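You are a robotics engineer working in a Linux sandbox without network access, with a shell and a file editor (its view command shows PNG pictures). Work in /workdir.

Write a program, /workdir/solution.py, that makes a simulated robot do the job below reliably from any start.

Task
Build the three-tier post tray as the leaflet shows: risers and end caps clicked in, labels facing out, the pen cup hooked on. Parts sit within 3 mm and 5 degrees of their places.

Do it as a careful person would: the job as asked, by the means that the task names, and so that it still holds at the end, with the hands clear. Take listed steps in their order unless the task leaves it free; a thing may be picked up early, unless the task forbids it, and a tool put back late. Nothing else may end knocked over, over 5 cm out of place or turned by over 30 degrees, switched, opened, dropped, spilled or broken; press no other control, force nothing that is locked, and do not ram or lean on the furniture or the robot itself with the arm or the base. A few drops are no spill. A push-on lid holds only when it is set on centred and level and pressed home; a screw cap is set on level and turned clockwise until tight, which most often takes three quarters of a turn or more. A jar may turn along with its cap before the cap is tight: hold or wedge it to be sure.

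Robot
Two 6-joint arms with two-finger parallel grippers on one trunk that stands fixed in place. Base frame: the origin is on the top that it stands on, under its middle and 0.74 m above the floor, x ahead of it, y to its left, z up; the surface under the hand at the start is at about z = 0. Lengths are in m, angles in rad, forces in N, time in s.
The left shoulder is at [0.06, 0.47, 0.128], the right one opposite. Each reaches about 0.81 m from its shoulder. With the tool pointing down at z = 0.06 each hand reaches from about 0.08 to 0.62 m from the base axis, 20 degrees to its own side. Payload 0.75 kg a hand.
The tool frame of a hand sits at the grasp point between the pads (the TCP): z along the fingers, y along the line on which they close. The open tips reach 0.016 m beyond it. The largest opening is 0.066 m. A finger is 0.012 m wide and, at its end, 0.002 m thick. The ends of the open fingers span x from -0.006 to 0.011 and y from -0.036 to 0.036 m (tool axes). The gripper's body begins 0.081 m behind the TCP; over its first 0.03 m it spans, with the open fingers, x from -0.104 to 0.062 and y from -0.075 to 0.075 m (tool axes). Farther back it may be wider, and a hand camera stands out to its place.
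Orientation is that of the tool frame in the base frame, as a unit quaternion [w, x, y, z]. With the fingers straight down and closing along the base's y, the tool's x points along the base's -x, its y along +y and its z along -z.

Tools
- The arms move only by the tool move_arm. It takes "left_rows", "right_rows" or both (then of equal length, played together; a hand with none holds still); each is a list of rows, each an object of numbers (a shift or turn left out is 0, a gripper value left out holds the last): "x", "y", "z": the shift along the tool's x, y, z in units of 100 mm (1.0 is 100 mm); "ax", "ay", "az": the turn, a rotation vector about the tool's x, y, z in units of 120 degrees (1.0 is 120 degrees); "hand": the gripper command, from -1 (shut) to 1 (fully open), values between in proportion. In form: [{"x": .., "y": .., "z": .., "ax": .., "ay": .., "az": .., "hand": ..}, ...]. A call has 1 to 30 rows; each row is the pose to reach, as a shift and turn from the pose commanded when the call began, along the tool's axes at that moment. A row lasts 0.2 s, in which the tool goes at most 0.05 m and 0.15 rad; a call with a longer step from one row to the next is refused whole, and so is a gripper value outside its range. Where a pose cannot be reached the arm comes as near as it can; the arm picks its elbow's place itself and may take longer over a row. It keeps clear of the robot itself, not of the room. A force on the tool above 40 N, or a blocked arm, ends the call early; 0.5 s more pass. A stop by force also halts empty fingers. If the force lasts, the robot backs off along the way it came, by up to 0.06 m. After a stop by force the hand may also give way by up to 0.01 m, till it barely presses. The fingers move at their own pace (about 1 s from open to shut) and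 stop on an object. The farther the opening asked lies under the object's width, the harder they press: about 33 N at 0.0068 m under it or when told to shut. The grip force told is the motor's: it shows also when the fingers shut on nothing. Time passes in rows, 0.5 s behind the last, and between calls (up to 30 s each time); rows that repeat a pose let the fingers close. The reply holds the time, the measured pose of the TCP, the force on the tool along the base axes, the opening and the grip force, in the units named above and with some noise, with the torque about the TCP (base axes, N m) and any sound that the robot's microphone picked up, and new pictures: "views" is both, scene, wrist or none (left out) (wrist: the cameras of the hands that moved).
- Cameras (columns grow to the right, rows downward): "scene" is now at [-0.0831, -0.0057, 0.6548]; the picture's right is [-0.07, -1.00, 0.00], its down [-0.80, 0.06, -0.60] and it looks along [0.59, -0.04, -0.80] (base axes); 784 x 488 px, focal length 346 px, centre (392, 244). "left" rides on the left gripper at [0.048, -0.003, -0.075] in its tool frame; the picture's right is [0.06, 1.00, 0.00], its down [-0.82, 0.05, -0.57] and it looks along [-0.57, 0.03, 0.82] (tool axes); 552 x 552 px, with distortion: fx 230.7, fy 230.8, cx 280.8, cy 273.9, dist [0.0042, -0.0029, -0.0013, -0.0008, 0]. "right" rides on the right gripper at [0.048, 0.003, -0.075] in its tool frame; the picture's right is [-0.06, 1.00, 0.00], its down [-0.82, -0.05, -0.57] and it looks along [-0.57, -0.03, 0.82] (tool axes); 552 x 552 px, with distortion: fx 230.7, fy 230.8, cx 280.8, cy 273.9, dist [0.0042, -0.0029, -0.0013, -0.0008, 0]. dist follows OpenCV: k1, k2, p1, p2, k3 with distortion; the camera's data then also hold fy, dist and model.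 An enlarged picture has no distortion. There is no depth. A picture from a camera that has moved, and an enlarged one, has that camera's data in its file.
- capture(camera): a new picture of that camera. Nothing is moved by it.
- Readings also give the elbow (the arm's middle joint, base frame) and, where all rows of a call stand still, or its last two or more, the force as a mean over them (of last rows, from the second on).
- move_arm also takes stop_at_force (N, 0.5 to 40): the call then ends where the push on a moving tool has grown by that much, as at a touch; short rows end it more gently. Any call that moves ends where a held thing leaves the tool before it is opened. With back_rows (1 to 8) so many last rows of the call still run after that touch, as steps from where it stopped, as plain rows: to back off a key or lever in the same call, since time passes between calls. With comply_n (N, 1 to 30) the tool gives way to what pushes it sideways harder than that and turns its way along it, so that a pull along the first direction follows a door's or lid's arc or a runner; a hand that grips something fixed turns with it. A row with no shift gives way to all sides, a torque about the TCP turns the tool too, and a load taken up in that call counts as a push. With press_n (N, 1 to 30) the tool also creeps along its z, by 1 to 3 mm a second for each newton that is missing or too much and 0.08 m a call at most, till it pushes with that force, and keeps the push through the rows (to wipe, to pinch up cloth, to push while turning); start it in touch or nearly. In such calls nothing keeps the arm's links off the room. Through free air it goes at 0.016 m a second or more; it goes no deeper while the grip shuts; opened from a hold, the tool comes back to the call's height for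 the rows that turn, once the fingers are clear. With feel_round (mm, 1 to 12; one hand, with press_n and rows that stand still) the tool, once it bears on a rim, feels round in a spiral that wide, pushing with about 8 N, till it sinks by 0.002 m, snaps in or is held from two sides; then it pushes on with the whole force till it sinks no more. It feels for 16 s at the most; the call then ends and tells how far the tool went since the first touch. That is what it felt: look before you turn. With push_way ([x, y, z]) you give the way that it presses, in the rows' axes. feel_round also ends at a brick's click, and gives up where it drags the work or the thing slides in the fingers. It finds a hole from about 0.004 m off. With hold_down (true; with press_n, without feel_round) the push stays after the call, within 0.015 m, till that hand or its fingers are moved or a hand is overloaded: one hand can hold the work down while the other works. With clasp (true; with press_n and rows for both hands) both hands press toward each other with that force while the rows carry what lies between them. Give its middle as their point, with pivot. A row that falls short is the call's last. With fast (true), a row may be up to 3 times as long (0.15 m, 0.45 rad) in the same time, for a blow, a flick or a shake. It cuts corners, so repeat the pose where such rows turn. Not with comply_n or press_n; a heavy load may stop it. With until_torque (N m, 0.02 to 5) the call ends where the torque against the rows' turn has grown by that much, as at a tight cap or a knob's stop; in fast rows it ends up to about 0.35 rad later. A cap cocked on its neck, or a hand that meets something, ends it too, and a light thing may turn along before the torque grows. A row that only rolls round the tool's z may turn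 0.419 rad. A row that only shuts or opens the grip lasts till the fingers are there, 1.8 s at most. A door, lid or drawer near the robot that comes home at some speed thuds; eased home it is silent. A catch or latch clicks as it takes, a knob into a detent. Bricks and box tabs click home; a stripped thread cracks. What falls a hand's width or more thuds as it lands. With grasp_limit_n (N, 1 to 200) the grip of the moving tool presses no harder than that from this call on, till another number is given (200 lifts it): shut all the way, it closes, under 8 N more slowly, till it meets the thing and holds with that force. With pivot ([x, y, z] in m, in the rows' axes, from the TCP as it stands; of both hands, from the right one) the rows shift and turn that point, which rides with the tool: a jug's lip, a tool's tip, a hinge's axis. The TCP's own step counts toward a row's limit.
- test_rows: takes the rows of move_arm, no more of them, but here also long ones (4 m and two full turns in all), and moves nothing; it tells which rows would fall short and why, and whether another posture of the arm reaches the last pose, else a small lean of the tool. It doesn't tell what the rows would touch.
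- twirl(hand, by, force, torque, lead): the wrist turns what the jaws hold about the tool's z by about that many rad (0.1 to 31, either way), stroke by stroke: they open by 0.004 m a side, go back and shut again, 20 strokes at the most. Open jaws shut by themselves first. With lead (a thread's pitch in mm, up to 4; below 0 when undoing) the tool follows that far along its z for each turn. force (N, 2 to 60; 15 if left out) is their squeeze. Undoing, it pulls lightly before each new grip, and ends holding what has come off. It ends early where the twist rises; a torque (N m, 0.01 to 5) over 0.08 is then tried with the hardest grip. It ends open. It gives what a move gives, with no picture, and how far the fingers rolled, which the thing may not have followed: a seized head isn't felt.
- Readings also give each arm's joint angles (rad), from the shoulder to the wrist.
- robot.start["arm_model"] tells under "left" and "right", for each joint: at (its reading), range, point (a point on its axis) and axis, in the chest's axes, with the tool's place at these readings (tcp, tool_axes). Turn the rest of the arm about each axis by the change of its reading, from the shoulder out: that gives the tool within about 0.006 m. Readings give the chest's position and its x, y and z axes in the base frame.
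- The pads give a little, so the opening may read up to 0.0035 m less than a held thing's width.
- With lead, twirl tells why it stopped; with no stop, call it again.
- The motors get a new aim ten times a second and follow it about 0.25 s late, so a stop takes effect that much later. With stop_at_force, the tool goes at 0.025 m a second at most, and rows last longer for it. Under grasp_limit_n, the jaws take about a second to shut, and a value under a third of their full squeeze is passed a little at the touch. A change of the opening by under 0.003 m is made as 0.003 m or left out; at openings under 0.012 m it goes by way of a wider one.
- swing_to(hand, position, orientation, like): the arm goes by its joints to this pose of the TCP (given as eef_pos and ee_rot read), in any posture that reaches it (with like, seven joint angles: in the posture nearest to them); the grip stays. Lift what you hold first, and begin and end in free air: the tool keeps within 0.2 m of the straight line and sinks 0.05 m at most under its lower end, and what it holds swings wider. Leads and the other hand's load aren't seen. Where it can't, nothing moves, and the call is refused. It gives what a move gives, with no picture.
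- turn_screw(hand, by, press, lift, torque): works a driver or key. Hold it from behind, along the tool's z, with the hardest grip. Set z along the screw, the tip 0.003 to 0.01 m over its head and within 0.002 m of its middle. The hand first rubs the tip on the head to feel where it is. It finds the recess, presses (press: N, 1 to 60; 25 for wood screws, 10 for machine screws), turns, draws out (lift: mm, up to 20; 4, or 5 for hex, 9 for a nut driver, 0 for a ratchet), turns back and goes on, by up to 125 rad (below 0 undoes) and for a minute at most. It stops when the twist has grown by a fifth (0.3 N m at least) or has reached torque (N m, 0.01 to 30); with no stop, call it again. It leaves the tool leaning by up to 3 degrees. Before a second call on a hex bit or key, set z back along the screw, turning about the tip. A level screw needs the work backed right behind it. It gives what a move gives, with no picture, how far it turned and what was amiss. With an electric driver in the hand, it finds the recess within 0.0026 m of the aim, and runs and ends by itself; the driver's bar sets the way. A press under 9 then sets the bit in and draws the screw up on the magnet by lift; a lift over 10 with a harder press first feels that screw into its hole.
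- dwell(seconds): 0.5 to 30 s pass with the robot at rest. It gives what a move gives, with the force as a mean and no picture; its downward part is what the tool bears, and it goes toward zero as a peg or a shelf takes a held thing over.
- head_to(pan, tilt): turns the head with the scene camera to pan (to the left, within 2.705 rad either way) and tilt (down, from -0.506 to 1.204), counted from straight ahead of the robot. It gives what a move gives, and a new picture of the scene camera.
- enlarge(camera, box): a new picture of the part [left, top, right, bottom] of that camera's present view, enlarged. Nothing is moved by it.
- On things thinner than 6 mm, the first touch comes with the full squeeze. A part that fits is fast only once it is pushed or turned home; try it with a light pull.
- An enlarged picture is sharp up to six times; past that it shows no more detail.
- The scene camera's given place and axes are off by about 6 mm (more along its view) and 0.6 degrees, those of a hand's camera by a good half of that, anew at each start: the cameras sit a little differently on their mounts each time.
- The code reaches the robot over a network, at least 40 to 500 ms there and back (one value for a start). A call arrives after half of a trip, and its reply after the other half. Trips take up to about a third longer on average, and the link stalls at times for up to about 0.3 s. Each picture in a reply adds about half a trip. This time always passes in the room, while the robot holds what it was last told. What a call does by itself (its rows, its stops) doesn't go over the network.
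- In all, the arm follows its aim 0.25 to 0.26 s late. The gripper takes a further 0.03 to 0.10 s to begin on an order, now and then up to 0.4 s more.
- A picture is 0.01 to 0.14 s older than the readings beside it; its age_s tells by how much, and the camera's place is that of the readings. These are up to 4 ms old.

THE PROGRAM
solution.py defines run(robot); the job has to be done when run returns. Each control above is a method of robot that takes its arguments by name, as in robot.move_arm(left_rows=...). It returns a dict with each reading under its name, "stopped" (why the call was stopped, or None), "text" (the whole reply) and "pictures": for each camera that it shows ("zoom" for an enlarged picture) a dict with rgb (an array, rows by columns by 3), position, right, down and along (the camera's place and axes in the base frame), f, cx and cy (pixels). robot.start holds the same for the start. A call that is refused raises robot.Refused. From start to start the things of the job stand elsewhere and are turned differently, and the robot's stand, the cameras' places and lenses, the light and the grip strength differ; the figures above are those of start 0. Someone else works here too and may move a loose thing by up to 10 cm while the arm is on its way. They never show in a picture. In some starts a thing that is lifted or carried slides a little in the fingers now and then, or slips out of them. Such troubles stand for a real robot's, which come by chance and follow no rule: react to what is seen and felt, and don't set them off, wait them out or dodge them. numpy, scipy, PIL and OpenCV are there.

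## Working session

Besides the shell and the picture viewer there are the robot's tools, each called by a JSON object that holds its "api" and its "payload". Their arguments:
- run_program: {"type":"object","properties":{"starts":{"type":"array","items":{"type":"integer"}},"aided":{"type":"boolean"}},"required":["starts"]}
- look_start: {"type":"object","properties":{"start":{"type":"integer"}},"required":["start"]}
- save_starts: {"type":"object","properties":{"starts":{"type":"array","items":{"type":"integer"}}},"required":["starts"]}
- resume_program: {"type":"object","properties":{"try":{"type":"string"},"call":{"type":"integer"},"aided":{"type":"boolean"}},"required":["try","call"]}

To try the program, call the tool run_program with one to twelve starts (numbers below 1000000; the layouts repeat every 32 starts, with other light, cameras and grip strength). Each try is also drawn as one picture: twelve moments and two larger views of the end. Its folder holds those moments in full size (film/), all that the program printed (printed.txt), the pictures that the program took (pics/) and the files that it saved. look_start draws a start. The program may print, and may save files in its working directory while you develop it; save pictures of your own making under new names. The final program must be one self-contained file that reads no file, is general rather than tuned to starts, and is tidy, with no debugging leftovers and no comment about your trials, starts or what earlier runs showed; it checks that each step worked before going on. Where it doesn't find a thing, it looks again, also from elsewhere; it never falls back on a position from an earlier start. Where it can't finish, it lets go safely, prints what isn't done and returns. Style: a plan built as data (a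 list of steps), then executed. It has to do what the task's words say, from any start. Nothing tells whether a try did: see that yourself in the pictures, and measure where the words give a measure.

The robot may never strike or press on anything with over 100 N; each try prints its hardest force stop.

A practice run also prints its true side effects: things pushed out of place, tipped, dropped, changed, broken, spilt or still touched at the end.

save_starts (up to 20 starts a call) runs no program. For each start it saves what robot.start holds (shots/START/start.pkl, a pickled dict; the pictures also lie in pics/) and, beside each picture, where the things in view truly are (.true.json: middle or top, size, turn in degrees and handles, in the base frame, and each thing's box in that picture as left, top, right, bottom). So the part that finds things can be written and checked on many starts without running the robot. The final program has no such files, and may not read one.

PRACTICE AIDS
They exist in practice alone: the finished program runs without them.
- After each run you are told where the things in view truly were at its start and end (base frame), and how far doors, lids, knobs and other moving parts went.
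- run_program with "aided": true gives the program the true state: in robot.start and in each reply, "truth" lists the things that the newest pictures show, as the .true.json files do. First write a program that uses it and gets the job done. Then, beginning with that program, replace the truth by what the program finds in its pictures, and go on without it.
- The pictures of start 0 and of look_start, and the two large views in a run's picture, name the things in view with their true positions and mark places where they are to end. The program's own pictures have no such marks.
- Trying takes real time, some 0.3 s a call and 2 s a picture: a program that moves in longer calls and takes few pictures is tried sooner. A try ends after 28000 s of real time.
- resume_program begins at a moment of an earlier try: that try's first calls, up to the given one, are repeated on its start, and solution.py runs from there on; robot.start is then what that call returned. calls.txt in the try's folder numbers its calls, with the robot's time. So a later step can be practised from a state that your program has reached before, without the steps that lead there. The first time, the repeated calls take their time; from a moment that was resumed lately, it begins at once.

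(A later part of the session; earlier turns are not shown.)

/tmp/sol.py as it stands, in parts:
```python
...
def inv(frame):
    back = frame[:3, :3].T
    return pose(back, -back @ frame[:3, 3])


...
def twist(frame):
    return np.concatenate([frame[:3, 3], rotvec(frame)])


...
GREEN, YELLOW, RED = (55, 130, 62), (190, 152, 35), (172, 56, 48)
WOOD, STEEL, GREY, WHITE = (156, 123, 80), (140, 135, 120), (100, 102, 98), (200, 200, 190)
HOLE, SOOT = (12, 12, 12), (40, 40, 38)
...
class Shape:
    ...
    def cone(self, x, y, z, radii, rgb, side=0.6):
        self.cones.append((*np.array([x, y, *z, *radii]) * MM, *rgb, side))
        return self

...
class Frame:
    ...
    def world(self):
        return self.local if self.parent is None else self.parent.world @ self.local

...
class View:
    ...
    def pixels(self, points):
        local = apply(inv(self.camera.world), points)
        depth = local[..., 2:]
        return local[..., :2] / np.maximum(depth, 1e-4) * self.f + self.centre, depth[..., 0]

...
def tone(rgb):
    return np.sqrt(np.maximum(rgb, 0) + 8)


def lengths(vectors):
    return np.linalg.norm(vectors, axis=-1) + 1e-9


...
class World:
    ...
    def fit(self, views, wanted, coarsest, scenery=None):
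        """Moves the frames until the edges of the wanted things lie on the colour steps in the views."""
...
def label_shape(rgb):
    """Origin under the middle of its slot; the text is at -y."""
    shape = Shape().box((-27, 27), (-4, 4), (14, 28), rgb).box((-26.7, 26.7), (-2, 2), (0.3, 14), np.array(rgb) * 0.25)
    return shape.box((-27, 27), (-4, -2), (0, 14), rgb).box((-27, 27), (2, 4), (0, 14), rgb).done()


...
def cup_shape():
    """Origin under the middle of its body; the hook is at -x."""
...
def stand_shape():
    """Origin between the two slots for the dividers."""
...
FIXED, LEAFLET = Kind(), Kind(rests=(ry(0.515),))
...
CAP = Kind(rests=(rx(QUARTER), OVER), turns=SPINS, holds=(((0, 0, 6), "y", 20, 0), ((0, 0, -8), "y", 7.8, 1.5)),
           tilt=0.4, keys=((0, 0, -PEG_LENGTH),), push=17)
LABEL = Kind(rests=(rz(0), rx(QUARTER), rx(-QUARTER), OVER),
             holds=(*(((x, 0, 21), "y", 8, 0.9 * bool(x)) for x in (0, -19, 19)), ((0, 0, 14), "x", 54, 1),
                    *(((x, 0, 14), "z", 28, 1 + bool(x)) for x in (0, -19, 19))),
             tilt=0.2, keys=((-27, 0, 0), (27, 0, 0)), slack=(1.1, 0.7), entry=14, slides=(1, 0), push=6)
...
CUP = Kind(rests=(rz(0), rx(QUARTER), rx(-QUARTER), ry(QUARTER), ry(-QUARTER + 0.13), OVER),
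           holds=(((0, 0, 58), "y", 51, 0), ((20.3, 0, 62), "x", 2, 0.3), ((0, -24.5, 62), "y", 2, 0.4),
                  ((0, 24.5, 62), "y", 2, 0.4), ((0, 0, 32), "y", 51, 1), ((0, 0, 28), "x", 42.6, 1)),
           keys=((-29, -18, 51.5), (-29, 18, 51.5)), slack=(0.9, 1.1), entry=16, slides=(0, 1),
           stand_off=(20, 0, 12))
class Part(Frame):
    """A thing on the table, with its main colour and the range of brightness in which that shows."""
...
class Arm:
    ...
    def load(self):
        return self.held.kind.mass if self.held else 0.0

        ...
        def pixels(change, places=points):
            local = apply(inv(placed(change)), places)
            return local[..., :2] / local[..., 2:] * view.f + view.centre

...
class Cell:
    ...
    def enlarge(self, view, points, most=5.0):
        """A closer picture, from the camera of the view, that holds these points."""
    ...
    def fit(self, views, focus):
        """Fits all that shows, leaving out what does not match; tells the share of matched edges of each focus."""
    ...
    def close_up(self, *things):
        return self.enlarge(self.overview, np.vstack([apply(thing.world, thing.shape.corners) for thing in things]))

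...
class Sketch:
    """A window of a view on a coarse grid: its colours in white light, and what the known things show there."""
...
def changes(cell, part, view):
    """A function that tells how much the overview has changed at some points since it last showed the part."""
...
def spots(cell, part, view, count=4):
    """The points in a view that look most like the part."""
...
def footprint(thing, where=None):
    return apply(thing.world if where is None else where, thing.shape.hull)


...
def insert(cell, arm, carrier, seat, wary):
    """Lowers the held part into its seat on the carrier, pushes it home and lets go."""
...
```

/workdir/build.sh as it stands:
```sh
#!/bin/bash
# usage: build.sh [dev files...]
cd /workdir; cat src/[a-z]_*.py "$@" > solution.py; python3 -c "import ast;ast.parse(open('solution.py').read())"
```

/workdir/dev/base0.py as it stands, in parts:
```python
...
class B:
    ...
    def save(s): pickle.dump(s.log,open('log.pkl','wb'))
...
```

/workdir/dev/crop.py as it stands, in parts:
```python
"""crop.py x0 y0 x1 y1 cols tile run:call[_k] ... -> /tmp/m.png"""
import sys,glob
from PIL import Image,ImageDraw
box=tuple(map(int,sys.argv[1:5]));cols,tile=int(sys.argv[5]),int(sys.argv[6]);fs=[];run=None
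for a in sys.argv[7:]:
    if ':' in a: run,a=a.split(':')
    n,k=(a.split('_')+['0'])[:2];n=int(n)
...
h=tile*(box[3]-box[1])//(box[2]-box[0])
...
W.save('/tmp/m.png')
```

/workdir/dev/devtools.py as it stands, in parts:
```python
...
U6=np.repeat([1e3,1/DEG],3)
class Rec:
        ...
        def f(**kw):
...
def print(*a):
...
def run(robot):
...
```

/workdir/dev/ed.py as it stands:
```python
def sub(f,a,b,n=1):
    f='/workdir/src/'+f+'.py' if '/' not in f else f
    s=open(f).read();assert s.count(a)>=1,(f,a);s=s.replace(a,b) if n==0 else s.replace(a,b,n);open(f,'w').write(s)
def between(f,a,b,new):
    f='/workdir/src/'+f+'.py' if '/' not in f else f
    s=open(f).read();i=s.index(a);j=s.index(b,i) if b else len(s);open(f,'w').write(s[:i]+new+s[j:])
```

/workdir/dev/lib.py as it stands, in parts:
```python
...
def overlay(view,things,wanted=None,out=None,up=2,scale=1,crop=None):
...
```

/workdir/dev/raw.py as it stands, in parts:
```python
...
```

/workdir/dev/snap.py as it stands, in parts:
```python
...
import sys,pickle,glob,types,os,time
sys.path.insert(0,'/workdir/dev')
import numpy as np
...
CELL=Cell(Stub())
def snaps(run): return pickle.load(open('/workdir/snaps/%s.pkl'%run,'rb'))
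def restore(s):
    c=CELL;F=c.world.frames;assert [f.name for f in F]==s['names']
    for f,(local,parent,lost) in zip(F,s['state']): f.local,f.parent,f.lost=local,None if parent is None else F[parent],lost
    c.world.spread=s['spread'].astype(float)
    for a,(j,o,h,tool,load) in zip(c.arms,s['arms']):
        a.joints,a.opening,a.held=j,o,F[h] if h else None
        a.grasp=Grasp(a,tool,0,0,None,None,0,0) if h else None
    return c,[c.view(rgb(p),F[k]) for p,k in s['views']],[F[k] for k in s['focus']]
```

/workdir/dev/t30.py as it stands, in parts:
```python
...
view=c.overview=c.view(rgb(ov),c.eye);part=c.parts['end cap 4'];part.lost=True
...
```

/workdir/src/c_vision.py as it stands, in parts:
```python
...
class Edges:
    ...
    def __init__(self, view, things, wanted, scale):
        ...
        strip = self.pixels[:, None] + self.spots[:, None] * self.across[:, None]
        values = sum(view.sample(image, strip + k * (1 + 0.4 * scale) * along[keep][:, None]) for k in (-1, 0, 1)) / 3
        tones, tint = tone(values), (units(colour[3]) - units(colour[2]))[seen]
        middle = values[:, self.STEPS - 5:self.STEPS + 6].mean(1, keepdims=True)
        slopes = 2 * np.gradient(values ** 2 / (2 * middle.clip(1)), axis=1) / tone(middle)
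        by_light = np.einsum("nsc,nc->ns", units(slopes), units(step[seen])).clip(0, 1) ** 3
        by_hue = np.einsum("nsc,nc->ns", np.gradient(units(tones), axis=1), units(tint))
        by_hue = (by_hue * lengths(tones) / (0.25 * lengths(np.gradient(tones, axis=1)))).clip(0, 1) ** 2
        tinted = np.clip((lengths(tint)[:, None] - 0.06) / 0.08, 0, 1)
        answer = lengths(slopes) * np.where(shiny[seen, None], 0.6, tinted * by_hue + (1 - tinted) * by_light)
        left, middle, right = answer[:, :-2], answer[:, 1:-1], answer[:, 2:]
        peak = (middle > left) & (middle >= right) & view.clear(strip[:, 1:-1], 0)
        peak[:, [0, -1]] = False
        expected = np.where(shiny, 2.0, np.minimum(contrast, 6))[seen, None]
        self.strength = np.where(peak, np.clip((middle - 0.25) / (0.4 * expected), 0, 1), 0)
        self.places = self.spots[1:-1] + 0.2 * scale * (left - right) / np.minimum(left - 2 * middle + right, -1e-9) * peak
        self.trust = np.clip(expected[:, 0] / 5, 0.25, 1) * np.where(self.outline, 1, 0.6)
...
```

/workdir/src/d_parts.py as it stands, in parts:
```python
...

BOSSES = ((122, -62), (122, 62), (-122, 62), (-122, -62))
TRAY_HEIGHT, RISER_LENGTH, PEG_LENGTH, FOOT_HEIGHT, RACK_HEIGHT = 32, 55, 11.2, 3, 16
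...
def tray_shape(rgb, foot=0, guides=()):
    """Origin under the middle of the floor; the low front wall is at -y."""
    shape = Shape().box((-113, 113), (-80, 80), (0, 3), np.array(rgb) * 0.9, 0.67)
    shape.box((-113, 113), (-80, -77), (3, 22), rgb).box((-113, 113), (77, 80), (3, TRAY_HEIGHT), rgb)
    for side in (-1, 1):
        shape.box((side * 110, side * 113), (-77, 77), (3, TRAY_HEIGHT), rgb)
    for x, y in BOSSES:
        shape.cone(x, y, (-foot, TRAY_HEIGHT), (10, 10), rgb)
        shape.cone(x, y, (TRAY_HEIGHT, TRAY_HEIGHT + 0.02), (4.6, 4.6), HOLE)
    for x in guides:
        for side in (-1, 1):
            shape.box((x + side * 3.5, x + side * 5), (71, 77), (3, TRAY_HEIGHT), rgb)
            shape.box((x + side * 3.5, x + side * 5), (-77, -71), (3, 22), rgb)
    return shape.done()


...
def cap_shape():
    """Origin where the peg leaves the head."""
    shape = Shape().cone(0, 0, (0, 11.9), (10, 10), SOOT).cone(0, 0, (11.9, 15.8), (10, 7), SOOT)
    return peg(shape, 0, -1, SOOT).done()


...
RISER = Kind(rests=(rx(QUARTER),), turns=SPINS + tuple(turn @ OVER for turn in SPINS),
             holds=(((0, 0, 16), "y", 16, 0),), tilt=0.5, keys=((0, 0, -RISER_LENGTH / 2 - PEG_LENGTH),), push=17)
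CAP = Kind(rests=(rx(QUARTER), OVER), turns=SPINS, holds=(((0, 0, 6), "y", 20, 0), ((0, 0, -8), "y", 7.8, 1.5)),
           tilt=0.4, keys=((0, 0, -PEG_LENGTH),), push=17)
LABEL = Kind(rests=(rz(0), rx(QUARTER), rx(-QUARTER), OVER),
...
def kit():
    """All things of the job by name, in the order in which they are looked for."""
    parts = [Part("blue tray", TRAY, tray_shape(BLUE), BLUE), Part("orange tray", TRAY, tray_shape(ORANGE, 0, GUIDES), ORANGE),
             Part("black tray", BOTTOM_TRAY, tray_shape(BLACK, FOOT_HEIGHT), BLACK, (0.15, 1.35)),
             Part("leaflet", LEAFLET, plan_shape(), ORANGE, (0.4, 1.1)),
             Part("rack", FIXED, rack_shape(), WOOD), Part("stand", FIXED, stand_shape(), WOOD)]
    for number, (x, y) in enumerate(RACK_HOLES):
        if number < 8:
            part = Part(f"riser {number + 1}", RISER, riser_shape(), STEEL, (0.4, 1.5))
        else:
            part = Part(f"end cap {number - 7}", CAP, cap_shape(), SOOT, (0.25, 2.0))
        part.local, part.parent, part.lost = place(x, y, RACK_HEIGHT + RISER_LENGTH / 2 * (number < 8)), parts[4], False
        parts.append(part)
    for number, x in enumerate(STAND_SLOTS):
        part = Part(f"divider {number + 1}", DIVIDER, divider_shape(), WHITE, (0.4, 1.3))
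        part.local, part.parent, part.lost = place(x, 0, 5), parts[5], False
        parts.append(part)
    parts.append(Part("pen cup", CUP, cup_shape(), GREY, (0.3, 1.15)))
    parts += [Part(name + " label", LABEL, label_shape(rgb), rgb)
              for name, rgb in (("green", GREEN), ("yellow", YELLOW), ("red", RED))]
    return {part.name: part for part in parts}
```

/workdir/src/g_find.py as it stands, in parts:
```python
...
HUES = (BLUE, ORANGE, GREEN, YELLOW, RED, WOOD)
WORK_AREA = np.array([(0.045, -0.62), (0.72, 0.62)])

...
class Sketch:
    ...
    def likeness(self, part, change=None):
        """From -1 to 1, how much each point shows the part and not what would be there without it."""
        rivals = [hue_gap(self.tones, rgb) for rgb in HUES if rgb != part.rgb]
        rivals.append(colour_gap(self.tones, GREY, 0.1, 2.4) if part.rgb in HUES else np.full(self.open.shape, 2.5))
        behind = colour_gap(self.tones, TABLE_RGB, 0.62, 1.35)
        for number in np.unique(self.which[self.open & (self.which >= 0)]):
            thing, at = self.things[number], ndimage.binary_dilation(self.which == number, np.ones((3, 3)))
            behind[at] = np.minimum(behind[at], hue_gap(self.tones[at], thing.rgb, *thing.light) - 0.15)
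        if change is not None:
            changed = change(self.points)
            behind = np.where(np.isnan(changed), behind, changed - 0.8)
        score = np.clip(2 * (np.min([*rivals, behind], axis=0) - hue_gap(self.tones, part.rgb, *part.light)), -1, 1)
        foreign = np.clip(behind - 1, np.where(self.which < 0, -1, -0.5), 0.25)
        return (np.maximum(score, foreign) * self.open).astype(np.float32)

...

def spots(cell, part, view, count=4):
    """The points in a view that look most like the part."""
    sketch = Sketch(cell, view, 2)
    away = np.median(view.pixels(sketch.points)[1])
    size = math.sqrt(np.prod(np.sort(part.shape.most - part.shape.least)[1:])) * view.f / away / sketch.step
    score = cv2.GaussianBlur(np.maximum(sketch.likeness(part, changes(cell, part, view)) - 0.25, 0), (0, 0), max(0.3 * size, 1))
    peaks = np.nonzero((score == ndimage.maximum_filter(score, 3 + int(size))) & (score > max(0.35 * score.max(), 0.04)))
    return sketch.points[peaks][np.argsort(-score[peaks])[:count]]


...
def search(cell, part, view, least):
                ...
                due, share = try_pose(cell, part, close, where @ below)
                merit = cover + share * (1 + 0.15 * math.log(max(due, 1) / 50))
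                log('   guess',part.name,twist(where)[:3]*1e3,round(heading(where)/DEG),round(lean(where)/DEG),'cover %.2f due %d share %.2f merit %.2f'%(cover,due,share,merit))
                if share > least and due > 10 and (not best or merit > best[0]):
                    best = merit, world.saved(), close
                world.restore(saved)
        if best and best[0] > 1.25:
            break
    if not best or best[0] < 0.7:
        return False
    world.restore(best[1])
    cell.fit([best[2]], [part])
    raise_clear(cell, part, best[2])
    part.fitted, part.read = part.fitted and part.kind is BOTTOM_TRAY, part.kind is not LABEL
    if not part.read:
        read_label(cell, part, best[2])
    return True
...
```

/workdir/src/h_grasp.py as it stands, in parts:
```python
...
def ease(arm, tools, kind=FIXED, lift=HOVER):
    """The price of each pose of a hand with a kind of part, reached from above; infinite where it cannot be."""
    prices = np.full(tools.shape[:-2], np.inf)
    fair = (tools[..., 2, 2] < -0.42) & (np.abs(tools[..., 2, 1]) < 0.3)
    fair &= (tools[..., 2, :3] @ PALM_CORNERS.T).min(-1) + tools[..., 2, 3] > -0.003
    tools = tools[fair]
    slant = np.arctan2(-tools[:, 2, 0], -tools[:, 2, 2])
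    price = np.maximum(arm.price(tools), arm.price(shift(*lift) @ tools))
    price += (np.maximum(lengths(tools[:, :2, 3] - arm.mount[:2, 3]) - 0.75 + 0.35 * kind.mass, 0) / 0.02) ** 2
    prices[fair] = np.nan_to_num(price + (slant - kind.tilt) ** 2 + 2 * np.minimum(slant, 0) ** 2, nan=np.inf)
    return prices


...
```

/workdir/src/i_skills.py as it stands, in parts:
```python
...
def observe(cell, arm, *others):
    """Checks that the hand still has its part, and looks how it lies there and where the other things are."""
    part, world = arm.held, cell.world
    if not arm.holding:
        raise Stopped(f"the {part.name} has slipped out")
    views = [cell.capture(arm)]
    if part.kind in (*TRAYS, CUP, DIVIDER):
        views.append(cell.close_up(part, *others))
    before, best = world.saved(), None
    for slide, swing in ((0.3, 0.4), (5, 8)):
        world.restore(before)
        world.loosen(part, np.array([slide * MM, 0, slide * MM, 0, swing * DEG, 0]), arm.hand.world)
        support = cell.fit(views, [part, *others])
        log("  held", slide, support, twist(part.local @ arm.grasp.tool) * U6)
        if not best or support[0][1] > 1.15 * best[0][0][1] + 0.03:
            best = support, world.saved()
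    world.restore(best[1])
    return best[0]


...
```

```bash
cd /workdir && cat > /tmp/e.py <<'E'
import sys;sys.path.insert(0,'/workdir/dev')
from ed import *
sub('d_parts','BOSSES = ((122, -62), (122, 62), (-122, 62), (-122, -62))','BOSSES = ((122.3, -62.2), (122.3, 62.2), (-122.3, 62.2), (-122.3, -62.2))')
sub('d_parts','(3, 22)','(3, 21.7)',0)
sub('d_parts','(4.6, 4.6), HOLE)','(4.6, 4.6), np.array(rgb) * 0.3)')
sub('d_parts','tilt=0.4, keys','tilt=0.5, keys')
sub('h_grasp','2 * np.minimum(slant, 0) ** 2','2 * np.minimum(slant - kind.tilt, 0) ** 2')
sub('g_find','(0.045, -0.62), (0.72, 0.62)','(0.045, -0.59), (0.72, 0.59)')
sub('g_find','''        return (np.maximum(score, foreign) * self.open).astype(np.float32)''','''        twins = [number for number, thing in enumerate(self.things) if thing.name[:-1] == part.name[:-1]]
        free = self.open & ~ndimage.binary_dilation(np.isin(self.which, twins), iterations=2)
        return (np.maximum(score, foreign) * free).astype(np.float32)''')
between('g_find','def spots','    peaks = np.nonzero','''def spots(cell, part, view, count=6):
    """The points in a view that look most like the part, in colour and size."""
    sketch = Sketch(cell, view, 2)
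    away = np.median(view.pixels(sketch.points)[1])
    size = math.sqrt(np.prod(np.sort(part.shape.most - part.shape.least)[1:])) * view.f / away / sketch.step
    likeness = np.maximum(sketch.likeness(part, changes(cell, part, view)) - 0.25, 0)
    inner, outer = (cv2.GaussianBlur(likeness, (0, 0), width * max(0.3 * size, 1)) for width in (1, 2.5))
    score = inner - 0.9 * outer
''')
sub('g_find','max(0.35 * score.max(), 0.04)','max(0.3 * score.max(), 0.03)')
sub('g_find','best[0] < 0.7','best[0] < 0.9')
sub('d_parts','''    parts.append(Part("pen cup", CUP, cup_shape(), GREY, (0.3, 1.15)))
    parts += [Part(name + " label", LABEL, label_shape(rgb), rgb)
              for name, rgb in (("green", GREEN), ("yellow", YELLOW), ("red", RED))]
''','')
sub('d_parts','''Part("stand", FIXED, stand_shape(), WOOD)]
''','''Part("stand", FIXED, stand_shape(), WOOD),
             Part("pen cup", CUP, cup_shape(), GREY, (0.3, 1.15))]
    parts += [Part(name + " label", LABEL, label_shape(rgb), rgb)
              for name, rgb in (("green", GREEN), ("yellow", YELLOW), ("red", RED))]
''')
sub('i_skills','''        views.append(cell.close_up(part, *others))
''','''        views.append(cell.close_up(part, *others))
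    if part.kind is CAP:
        views.append(cell.enlarge(arm.view, footprint(part), 3))
''')
sub('/workdir/dev/snap.py',"""    c=CELL;F=c.world.frames;assert [f.name for f in F]==s['names']""","""    c=CELL;old=c.world.frames[:];F=c.world.frames=[]
    for n in s['names']: F.append(next(f for f in old if f.name==n));old.remove(F[-1])""")
E
python3 /tmp/e.py && ./build.sh dev/devtools.py && cd dev && python3 t30.py && cat > t31.py <<'E'
from snap import *
for run in('019_start44','019_start35'):
  for s in snaps(run):
    if s['focus'] and 'cap' in s['names'][s['focus'][0]] and s['caller'] in('look','observe') and (815<s['n']<827 or run[-2:]=='35' and 620<s['n']<690):
        c,views,focus=restore(s);r=c.fit(views,focus);arm=next((a for a in c.arms if a.held),None)
        print(s['n'],s['caller'],'%.2f -> %.2f'%(s['result'][0][1],r[0][1]),arm and (twist(arm.held.local@arm.grasp.tool)*U6)[[0,2,4]].round(1) if arm else '',end=' | ')
E
python3 t31.py
```

```text
[[207.0, 224.0, 0.0], [478.0, 166.0, 0.0], [426.0, 120.0, 0.0], [421.0, 142.0, 0.0], [49.0, 3.0, 0.0], [711.0, 34.0, 0.0]]
819 look 0.20 -> 0.17  | 821 look 0.20 -> 0.18  | 823 look 0.17 -> 0.14  | 826 observe 0.34 -> 0.36 [-0.6 -1.1  0.2] | 826 observe 0.50 -> 0.50 [  8.2  -5.3 -18.7] | 621 look 0.78 -> 0.80  | 626 look 0.51 -> 0.51  | 628 look 0.59 -> 0.52  | 630 look 0.66 -> 0.62  | 633 observe 0.75 -> 0.87 [0.1 1.5 0.7] | 633 observe 0.83 -> 0.92 [-0.9  2.7  2.1] | 635 observe 0.79 -> 0.86 [-0.3  1.5  2.3] | 635 observe 0.81 -> 0.91 [-1.   2.7  2.4] | 637 observe 0.71 -> 0.81 [-0.6  1.3  3.5] | 637 observe 0.78 -> 0.85 [-1.3  2.5  3.9] | 645 observe 0.61 -> 0.63 [-1.2  1.2  6.1] | 645 observe 0.67 -> 0.68 [-2.   2.1  7. ] | 647 observe 0.74 -> 0.76 [-1.3  1.4  5.9] | 647 observe 0.71 -> 0.81 [-1.6  2.3  5.2]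 | 660 observe 0.62 -> 0.60 [-1.2  1.2  6.6] | 660 observe 0.51 -> 0.54 [ 1.9 -0.9  2. ] | 665 look 0.67 -> 0.73  | 670 look 0.34 -> 0.30  | 672 look 0.32 -> 0.27  | 674 look 0.35 -> 0.28  | 677 observe 0.51 -> 0.49 [ 0.5  0.5 -0.1] | 677 observe 0.51 -> 0.51 [0.1 1.1 0.4] | 679 observe 0.62 -> 0.66 [ 0.7 -0.2 -0.1] | 679 observe 0.68 -> 0.64 [ 1.4 -0.9 -1.1] | 681 observe 0.62 -> 0.66 [ 0.8 -0.4 -0.2] | 681 observe 0.67 -> 0.58 [  6.8  -1.8 -15.6] | 688 observe 0.48 -> 0.50 [0.6 0.1 0.1] | 688 observe 0.54 -> 0.45 [  6.7  -2.2 -14.6] | 
```

```bash
cd /workdir && python3 dev/raw.py 4 300 019_start44:819:240,160,320,240 821:240,175,320,255 823:240,200,320,280 826:240,200,320,280; cp /tmp/m.png /tmp/a.png; python3 dev/crop.py 240 200 320 280 4 300 019_start44:821 823 019_start35:674 677; python3 -c "
from PIL import Image
W=Image.new('RGB',(1200,600));W.paste(Image.open('/tmp/a.png'),(0,0));W.paste(Image.open('/tmp/m.png'),(0,300));W.save('/tmp/m.png')"
```

```text
(no output)
```

View /tmp/m.png

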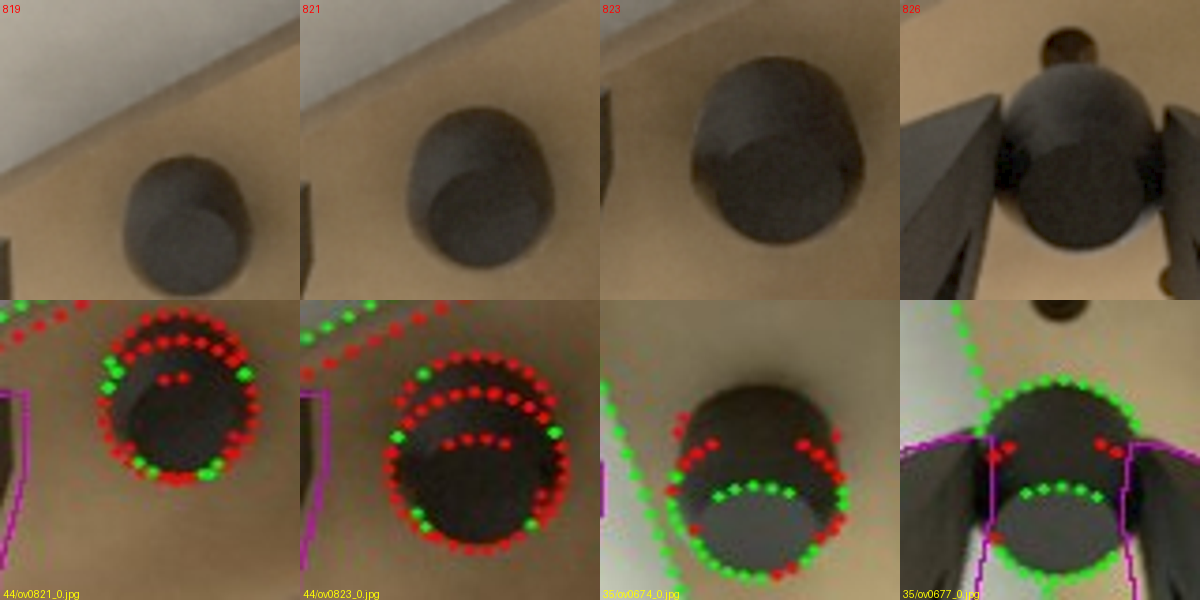

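```bash
cd /workdir/dev && cat cmp.py | head -20; (OMP_NUM_THREADS=1 python3 bench.py a 3 &  sleep 8; cat > /tmp/e.py <<'E'
import sys;sys.path.insert(0,'/workdir/dev')
from ed import *
sub('c_vision','''        tinted = np.clip((lengths(tint)[:, None] - 0.06) / 0.08, 0, 1)''','''        tinted = np.clip((lengths(tint) - 0.06) / 0.08, 0, colour[2:, seen].max(2).min(0) > tone(66))[:, None]''')
E
python3 /tmp/e.py; OMP_NUM_THREADS=1 python3 bench.py b 3; wait); python3 - <<'E'
import pickle,collections,numpy as np
A,B=(pickle.load(open('/tmp/bench_%s.pkl'%t,'rb')) for t in 'ab');R=collections.defaultdict(list)
for k in A:
    for n,o,a,b in zip(A[k]['names'],A[k]['old'],A[k]['r'],B[k]['r']):
        if a[0]>8: R[n.rstrip(' 12345678').split()[-1] if 'tray' not in n else n].append((o[1],a[1],b[1]))
for k,v in R.items(): print(k,len(v),np.mean(v,0).round(2),np.min(v,0).round(2))
E
```

```text
import sys,pickle,numpy as np
from scipy.spatial.transform import Rotation
np.set_printoptions(precision=1,suppress=True,linewidth=200)
A,B=(pickle.load(open('/tmp/bench_%s.pkl'%t,'rb')) for t in sys.argv[1:3])
import collections
G=collections.defaultdict(list)
for k in A:
    if k not in B: continue
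    a,b=A[k],B[k]
    for i,nm in enumerate(a['names']):
        d=np.linalg.inv(a['rel'][i])@b['rel'][i];e=np.linalg.norm(d[:3,3])*1e3;r=np.degrees(np.linalg.norm(Rotation.from_matrix(d[:3,:3]).as_rotvec()))
        if a['r'][i][0]>8: G[nm.rstrip('0123456789 '),a['caller'],i].append((a['r'][i][1],b['r'][i][1],e))
        if len(sys.argv)>3 and i==0 and (e>float(sys.argv[3]) or b['r'][0][1]<float(sys.argv[4])): print(k[0][4:],a['n'],nm,a['caller'],'%.2f -> %.2f'%(a['r'][0][1],b['r'][0][1]),'%.1f mm'%e,a['held'],b['held'])
for k,v in sorted(G.items()):
    v=np.array(v);print(k,len(v),'share min/10%%/med %.2f %.2f %.2f -> %.2f %.2f %.2f'%(*np.percentile(v[:,0],(0,10,50)),*np.percentile(v[:,1],(0,10,50))),'move med %.2f 90%% %.2f'%tuple(np.percentile(v[:,2],(50,90))))
print('time',sum(a['t'] for a in A.values()),sum(b['t'] for b in B.values()))
202 fits 40.29405617713928
202 fits 41.030181884765625
black tray 38 [0.78 0.78 0.78] [0.51 0.51 0.52]
riser 73 [0.61 0.58 0.58] [0.38 0.34 0.34]
rack 23 [0.52 0.52 0.52] [0.29 0.28 0.28]
label 39 [0.7  0.7  0.67] [0.44 0.44 0.36]
blue tray 44 [0.68 0.71 0.72] [0.44 0.47 0.47]
orange tray 64 [0.65 0.69 0.69] [0.5  0.53 0.53]
divider 18 [0.76 0.76 0.77] [0.58 0.58 0.58]
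stand 4 [0.7 0.7 0.7] [0.64 0.64 0.64]
cup 12 [0.64 0.64 0.63] [0.49 0.49 0.49]
cap 49 [0.58 0.6  0.64] [0. 0. 0.]
```

```bash
cd /workdir/dev && cat > /tmp/e.py <<'E'
import sys;sys.path.insert(0,'/workdir/dev')
from ed import *
between('c_vision','''        tinted = np.clip(''','''        left, middle, right =''','''        tinted = np.clip((lengths(tint)[:, None] - 0.06) / 0.08, 0, 1)
        black = colour[2:, seen].max(2).min(0)[:, None] < tone(66)
        agreement = np.maximum(tinted * by_hue + (1 - tinted) * by_light, black * by_light)
        answer = lengths(slopes) * np.where(shiny[seen, None], 0.6, agreement)
''')
E
python3 /tmp/e.py; (OMP_NUM_THREADS=1 python3 bench.py b 3 & python3 t31.py | cut -c1-200; wait); python3 - <<'E'
import pickle,collections,numpy as np
A,B=(pickle.load(open('/tmp/bench_%s.pkl'%t,'rb')) for t in 'ab');R=collections.defaultdict(list)
for k in A:
    for n,o,a,b in zip(A[k]['names'],A[k]['old'],A[k]['r'],B[k]['r']):
        if a[0]>8: R[n.rstrip(' 12345678').split()[-1] if 'tray' not in n else n].append((o[1],a[1],b[1]))
for k,v in R.items(): print(k,len(v),np.mean(v,0).round(2),np.min(v,0).round(2))
E
cd ..; ./build.sh dev/devtools.py; cp -r src /tmp/src_020; OMP_NUM_THREADS=1 python3 dev/plan.py 12 | cut -c1-300 & OMP_NUM_THREADS=1 python3 dev/plan.py 19 | cut -c1-300; wait; df -h /workdir | tail -1
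```

```text
819 look 0.20 -> 0.46  | 821 look 0.20 -> 0.37  | 823 look 0.17 -> 0.41  | 826 observe 0.34 -> 0.47 [-0.9 -0.   0.1] | 826 observe 0.50 -> 0.64 [  7.1  -3.2 -18. ] | 621 look 0.78 -> 0.80  | 626 look 
202 fits 43.2843976020813
black tray 38 [0.78 0.78 0.79] [0.51 0.51 0.52]
riser 73 [0.61 0.58 0.58] [0.38 0.34 0.34]
rack 23 [0.52 0.52 0.52] [0.29 0.28 0.28]
label 39 [0.7  0.7  0.71] [0.44 0.44 0.45]
blue tray 44 [0.68 0.71 0.72] [0.44 0.47 0.47]
orange tray 64 [0.65 0.69 0.69] [0.5  0.53 0.53]
divider 18 [0.76 0.76 0.76] [0.58 0.58 0.58]
stand 4 [0.7 0.7 0.7] [0.64 0.64 0.64]
cup 12 [0.64 0.64 0.64] [0.49 0.49 0.49]
cap 49 [0.58 0.6  0.66] [0. 0. 0.]
19 57s <site [0.0 -10.0 5.0] 0.2686 0.0459> LAY-blaL1.0 greR1.0 blutL0.9 LAY-yelR16.0 LAY-yelR13.7 LAY-yelR10.2 yelR1.1 oratR1.5 redR1.3 divR1.4 divR1.3 LAY-penR3.8 penR1.9 endL2.0 endL1.7 endL1.5 endL1.6 <The post tray is built.>
12 79s <site [0.0 0.0 0.0] 0.0937 0.057> LAY-blaL1.1 greR1.1 blutL0.9 risL2.4 risL3.7 LAY-yelR7.1 yelR1.1 oratR1.5 redR1.6 divR1.6 divR1.4 penL2.7 endL2.0 endL1.7*2 LAY-endL8.4 endL5.2 <The post tray is built.>
/dev/vda        252G  3.1G   79G   4% /
```

```bash
cd /workdir/dev && cat > t32.py <<'E'
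from snap import *
from PIL import Image
ims=[]
for s in snaps('019_start44'):
    if s['n'] in(826,828):
        c,views,focus=restore(s)
        if s['n']==828: a=c.arms[0];a.held.local=inv(a.grasp.tool)
        r=c.fit(views,focus);ims.append(overlay(views[0],c.world,up=5)[205*5:275*5,250*5:310*5]);print(r,(twist(c.arms[0].held.local@c.arms[0].grasp.tool)*U6).round(1))
Image.fromarray(np.hstack(ims)).save('/tmp/m.png')
E
python3 t32.py
```

```text
[(26.650679065199526, 0.47376531679480516)] [-0.9  0.1 -0.   0.   0.1 -0. ]
[(24.840845468384707, 0.6445111587789482)] [  7.1  -0.3  -3.2  -0.2 -18.   -0. ]
[(26.79362863363695, 0.5748299241061741), (173.68215660351058, 0.6667444063424282)] [-0.4 -0.  -0.3  0.  -1.   0. ]
[(20.28733035263998, 0.6286428980106431), (174.21931770658787, 0.6681424022586664)] [  7.7  -0.3  -5.1  -0.2 -16.   -0. ]
```

View /tmp/m.png

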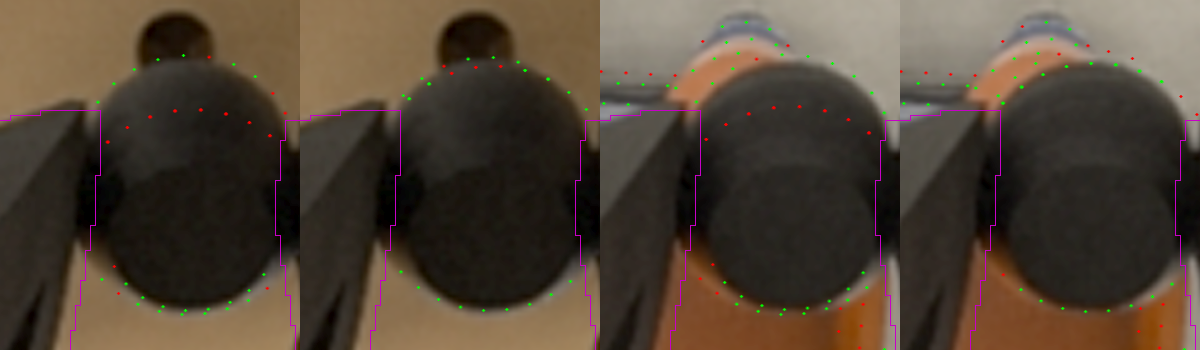

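```bash
cd /workdir && python3 - <<'E'
import sys;sys.path.insert(0,'/workdir/dev')
from ed import *
sub('d_parts','(10, 10), SOOT).cone(0, 0, (11.9, 15.8), (10, 7), SOOT)','(10, 10), SOOT, 0.9).cone(0, 0, (11.9, 15.8), (10, 7), SOOT, 0.9)')
E
./build.sh dev/devtools.py; cd dev; python3 t32.py; cp -r ../src/* /tmp/src_020/
```

```text
[(26.6669649356258, 0.4658100733699347)] [-0.8  0.1 -0.2  0.   0.2 -0. ]
[(24.146285189353552, 0.6619222970598798)] [  7.   -0.3  -3.1  -0.2 -17.8  -0. ]
[(27.587105331957964, 0.5614899452743162), (173.68144359006547, 0.6676201970899696)] [-0.4 -0.1 -0.4  0.  -1.   0. ]
[(20.06897179968685, 0.613277445553814), (174.21742246435304, 0.6682935366234951)] [  7.6  -0.3  -5.   -0.2 -15.6  -0. ]
```

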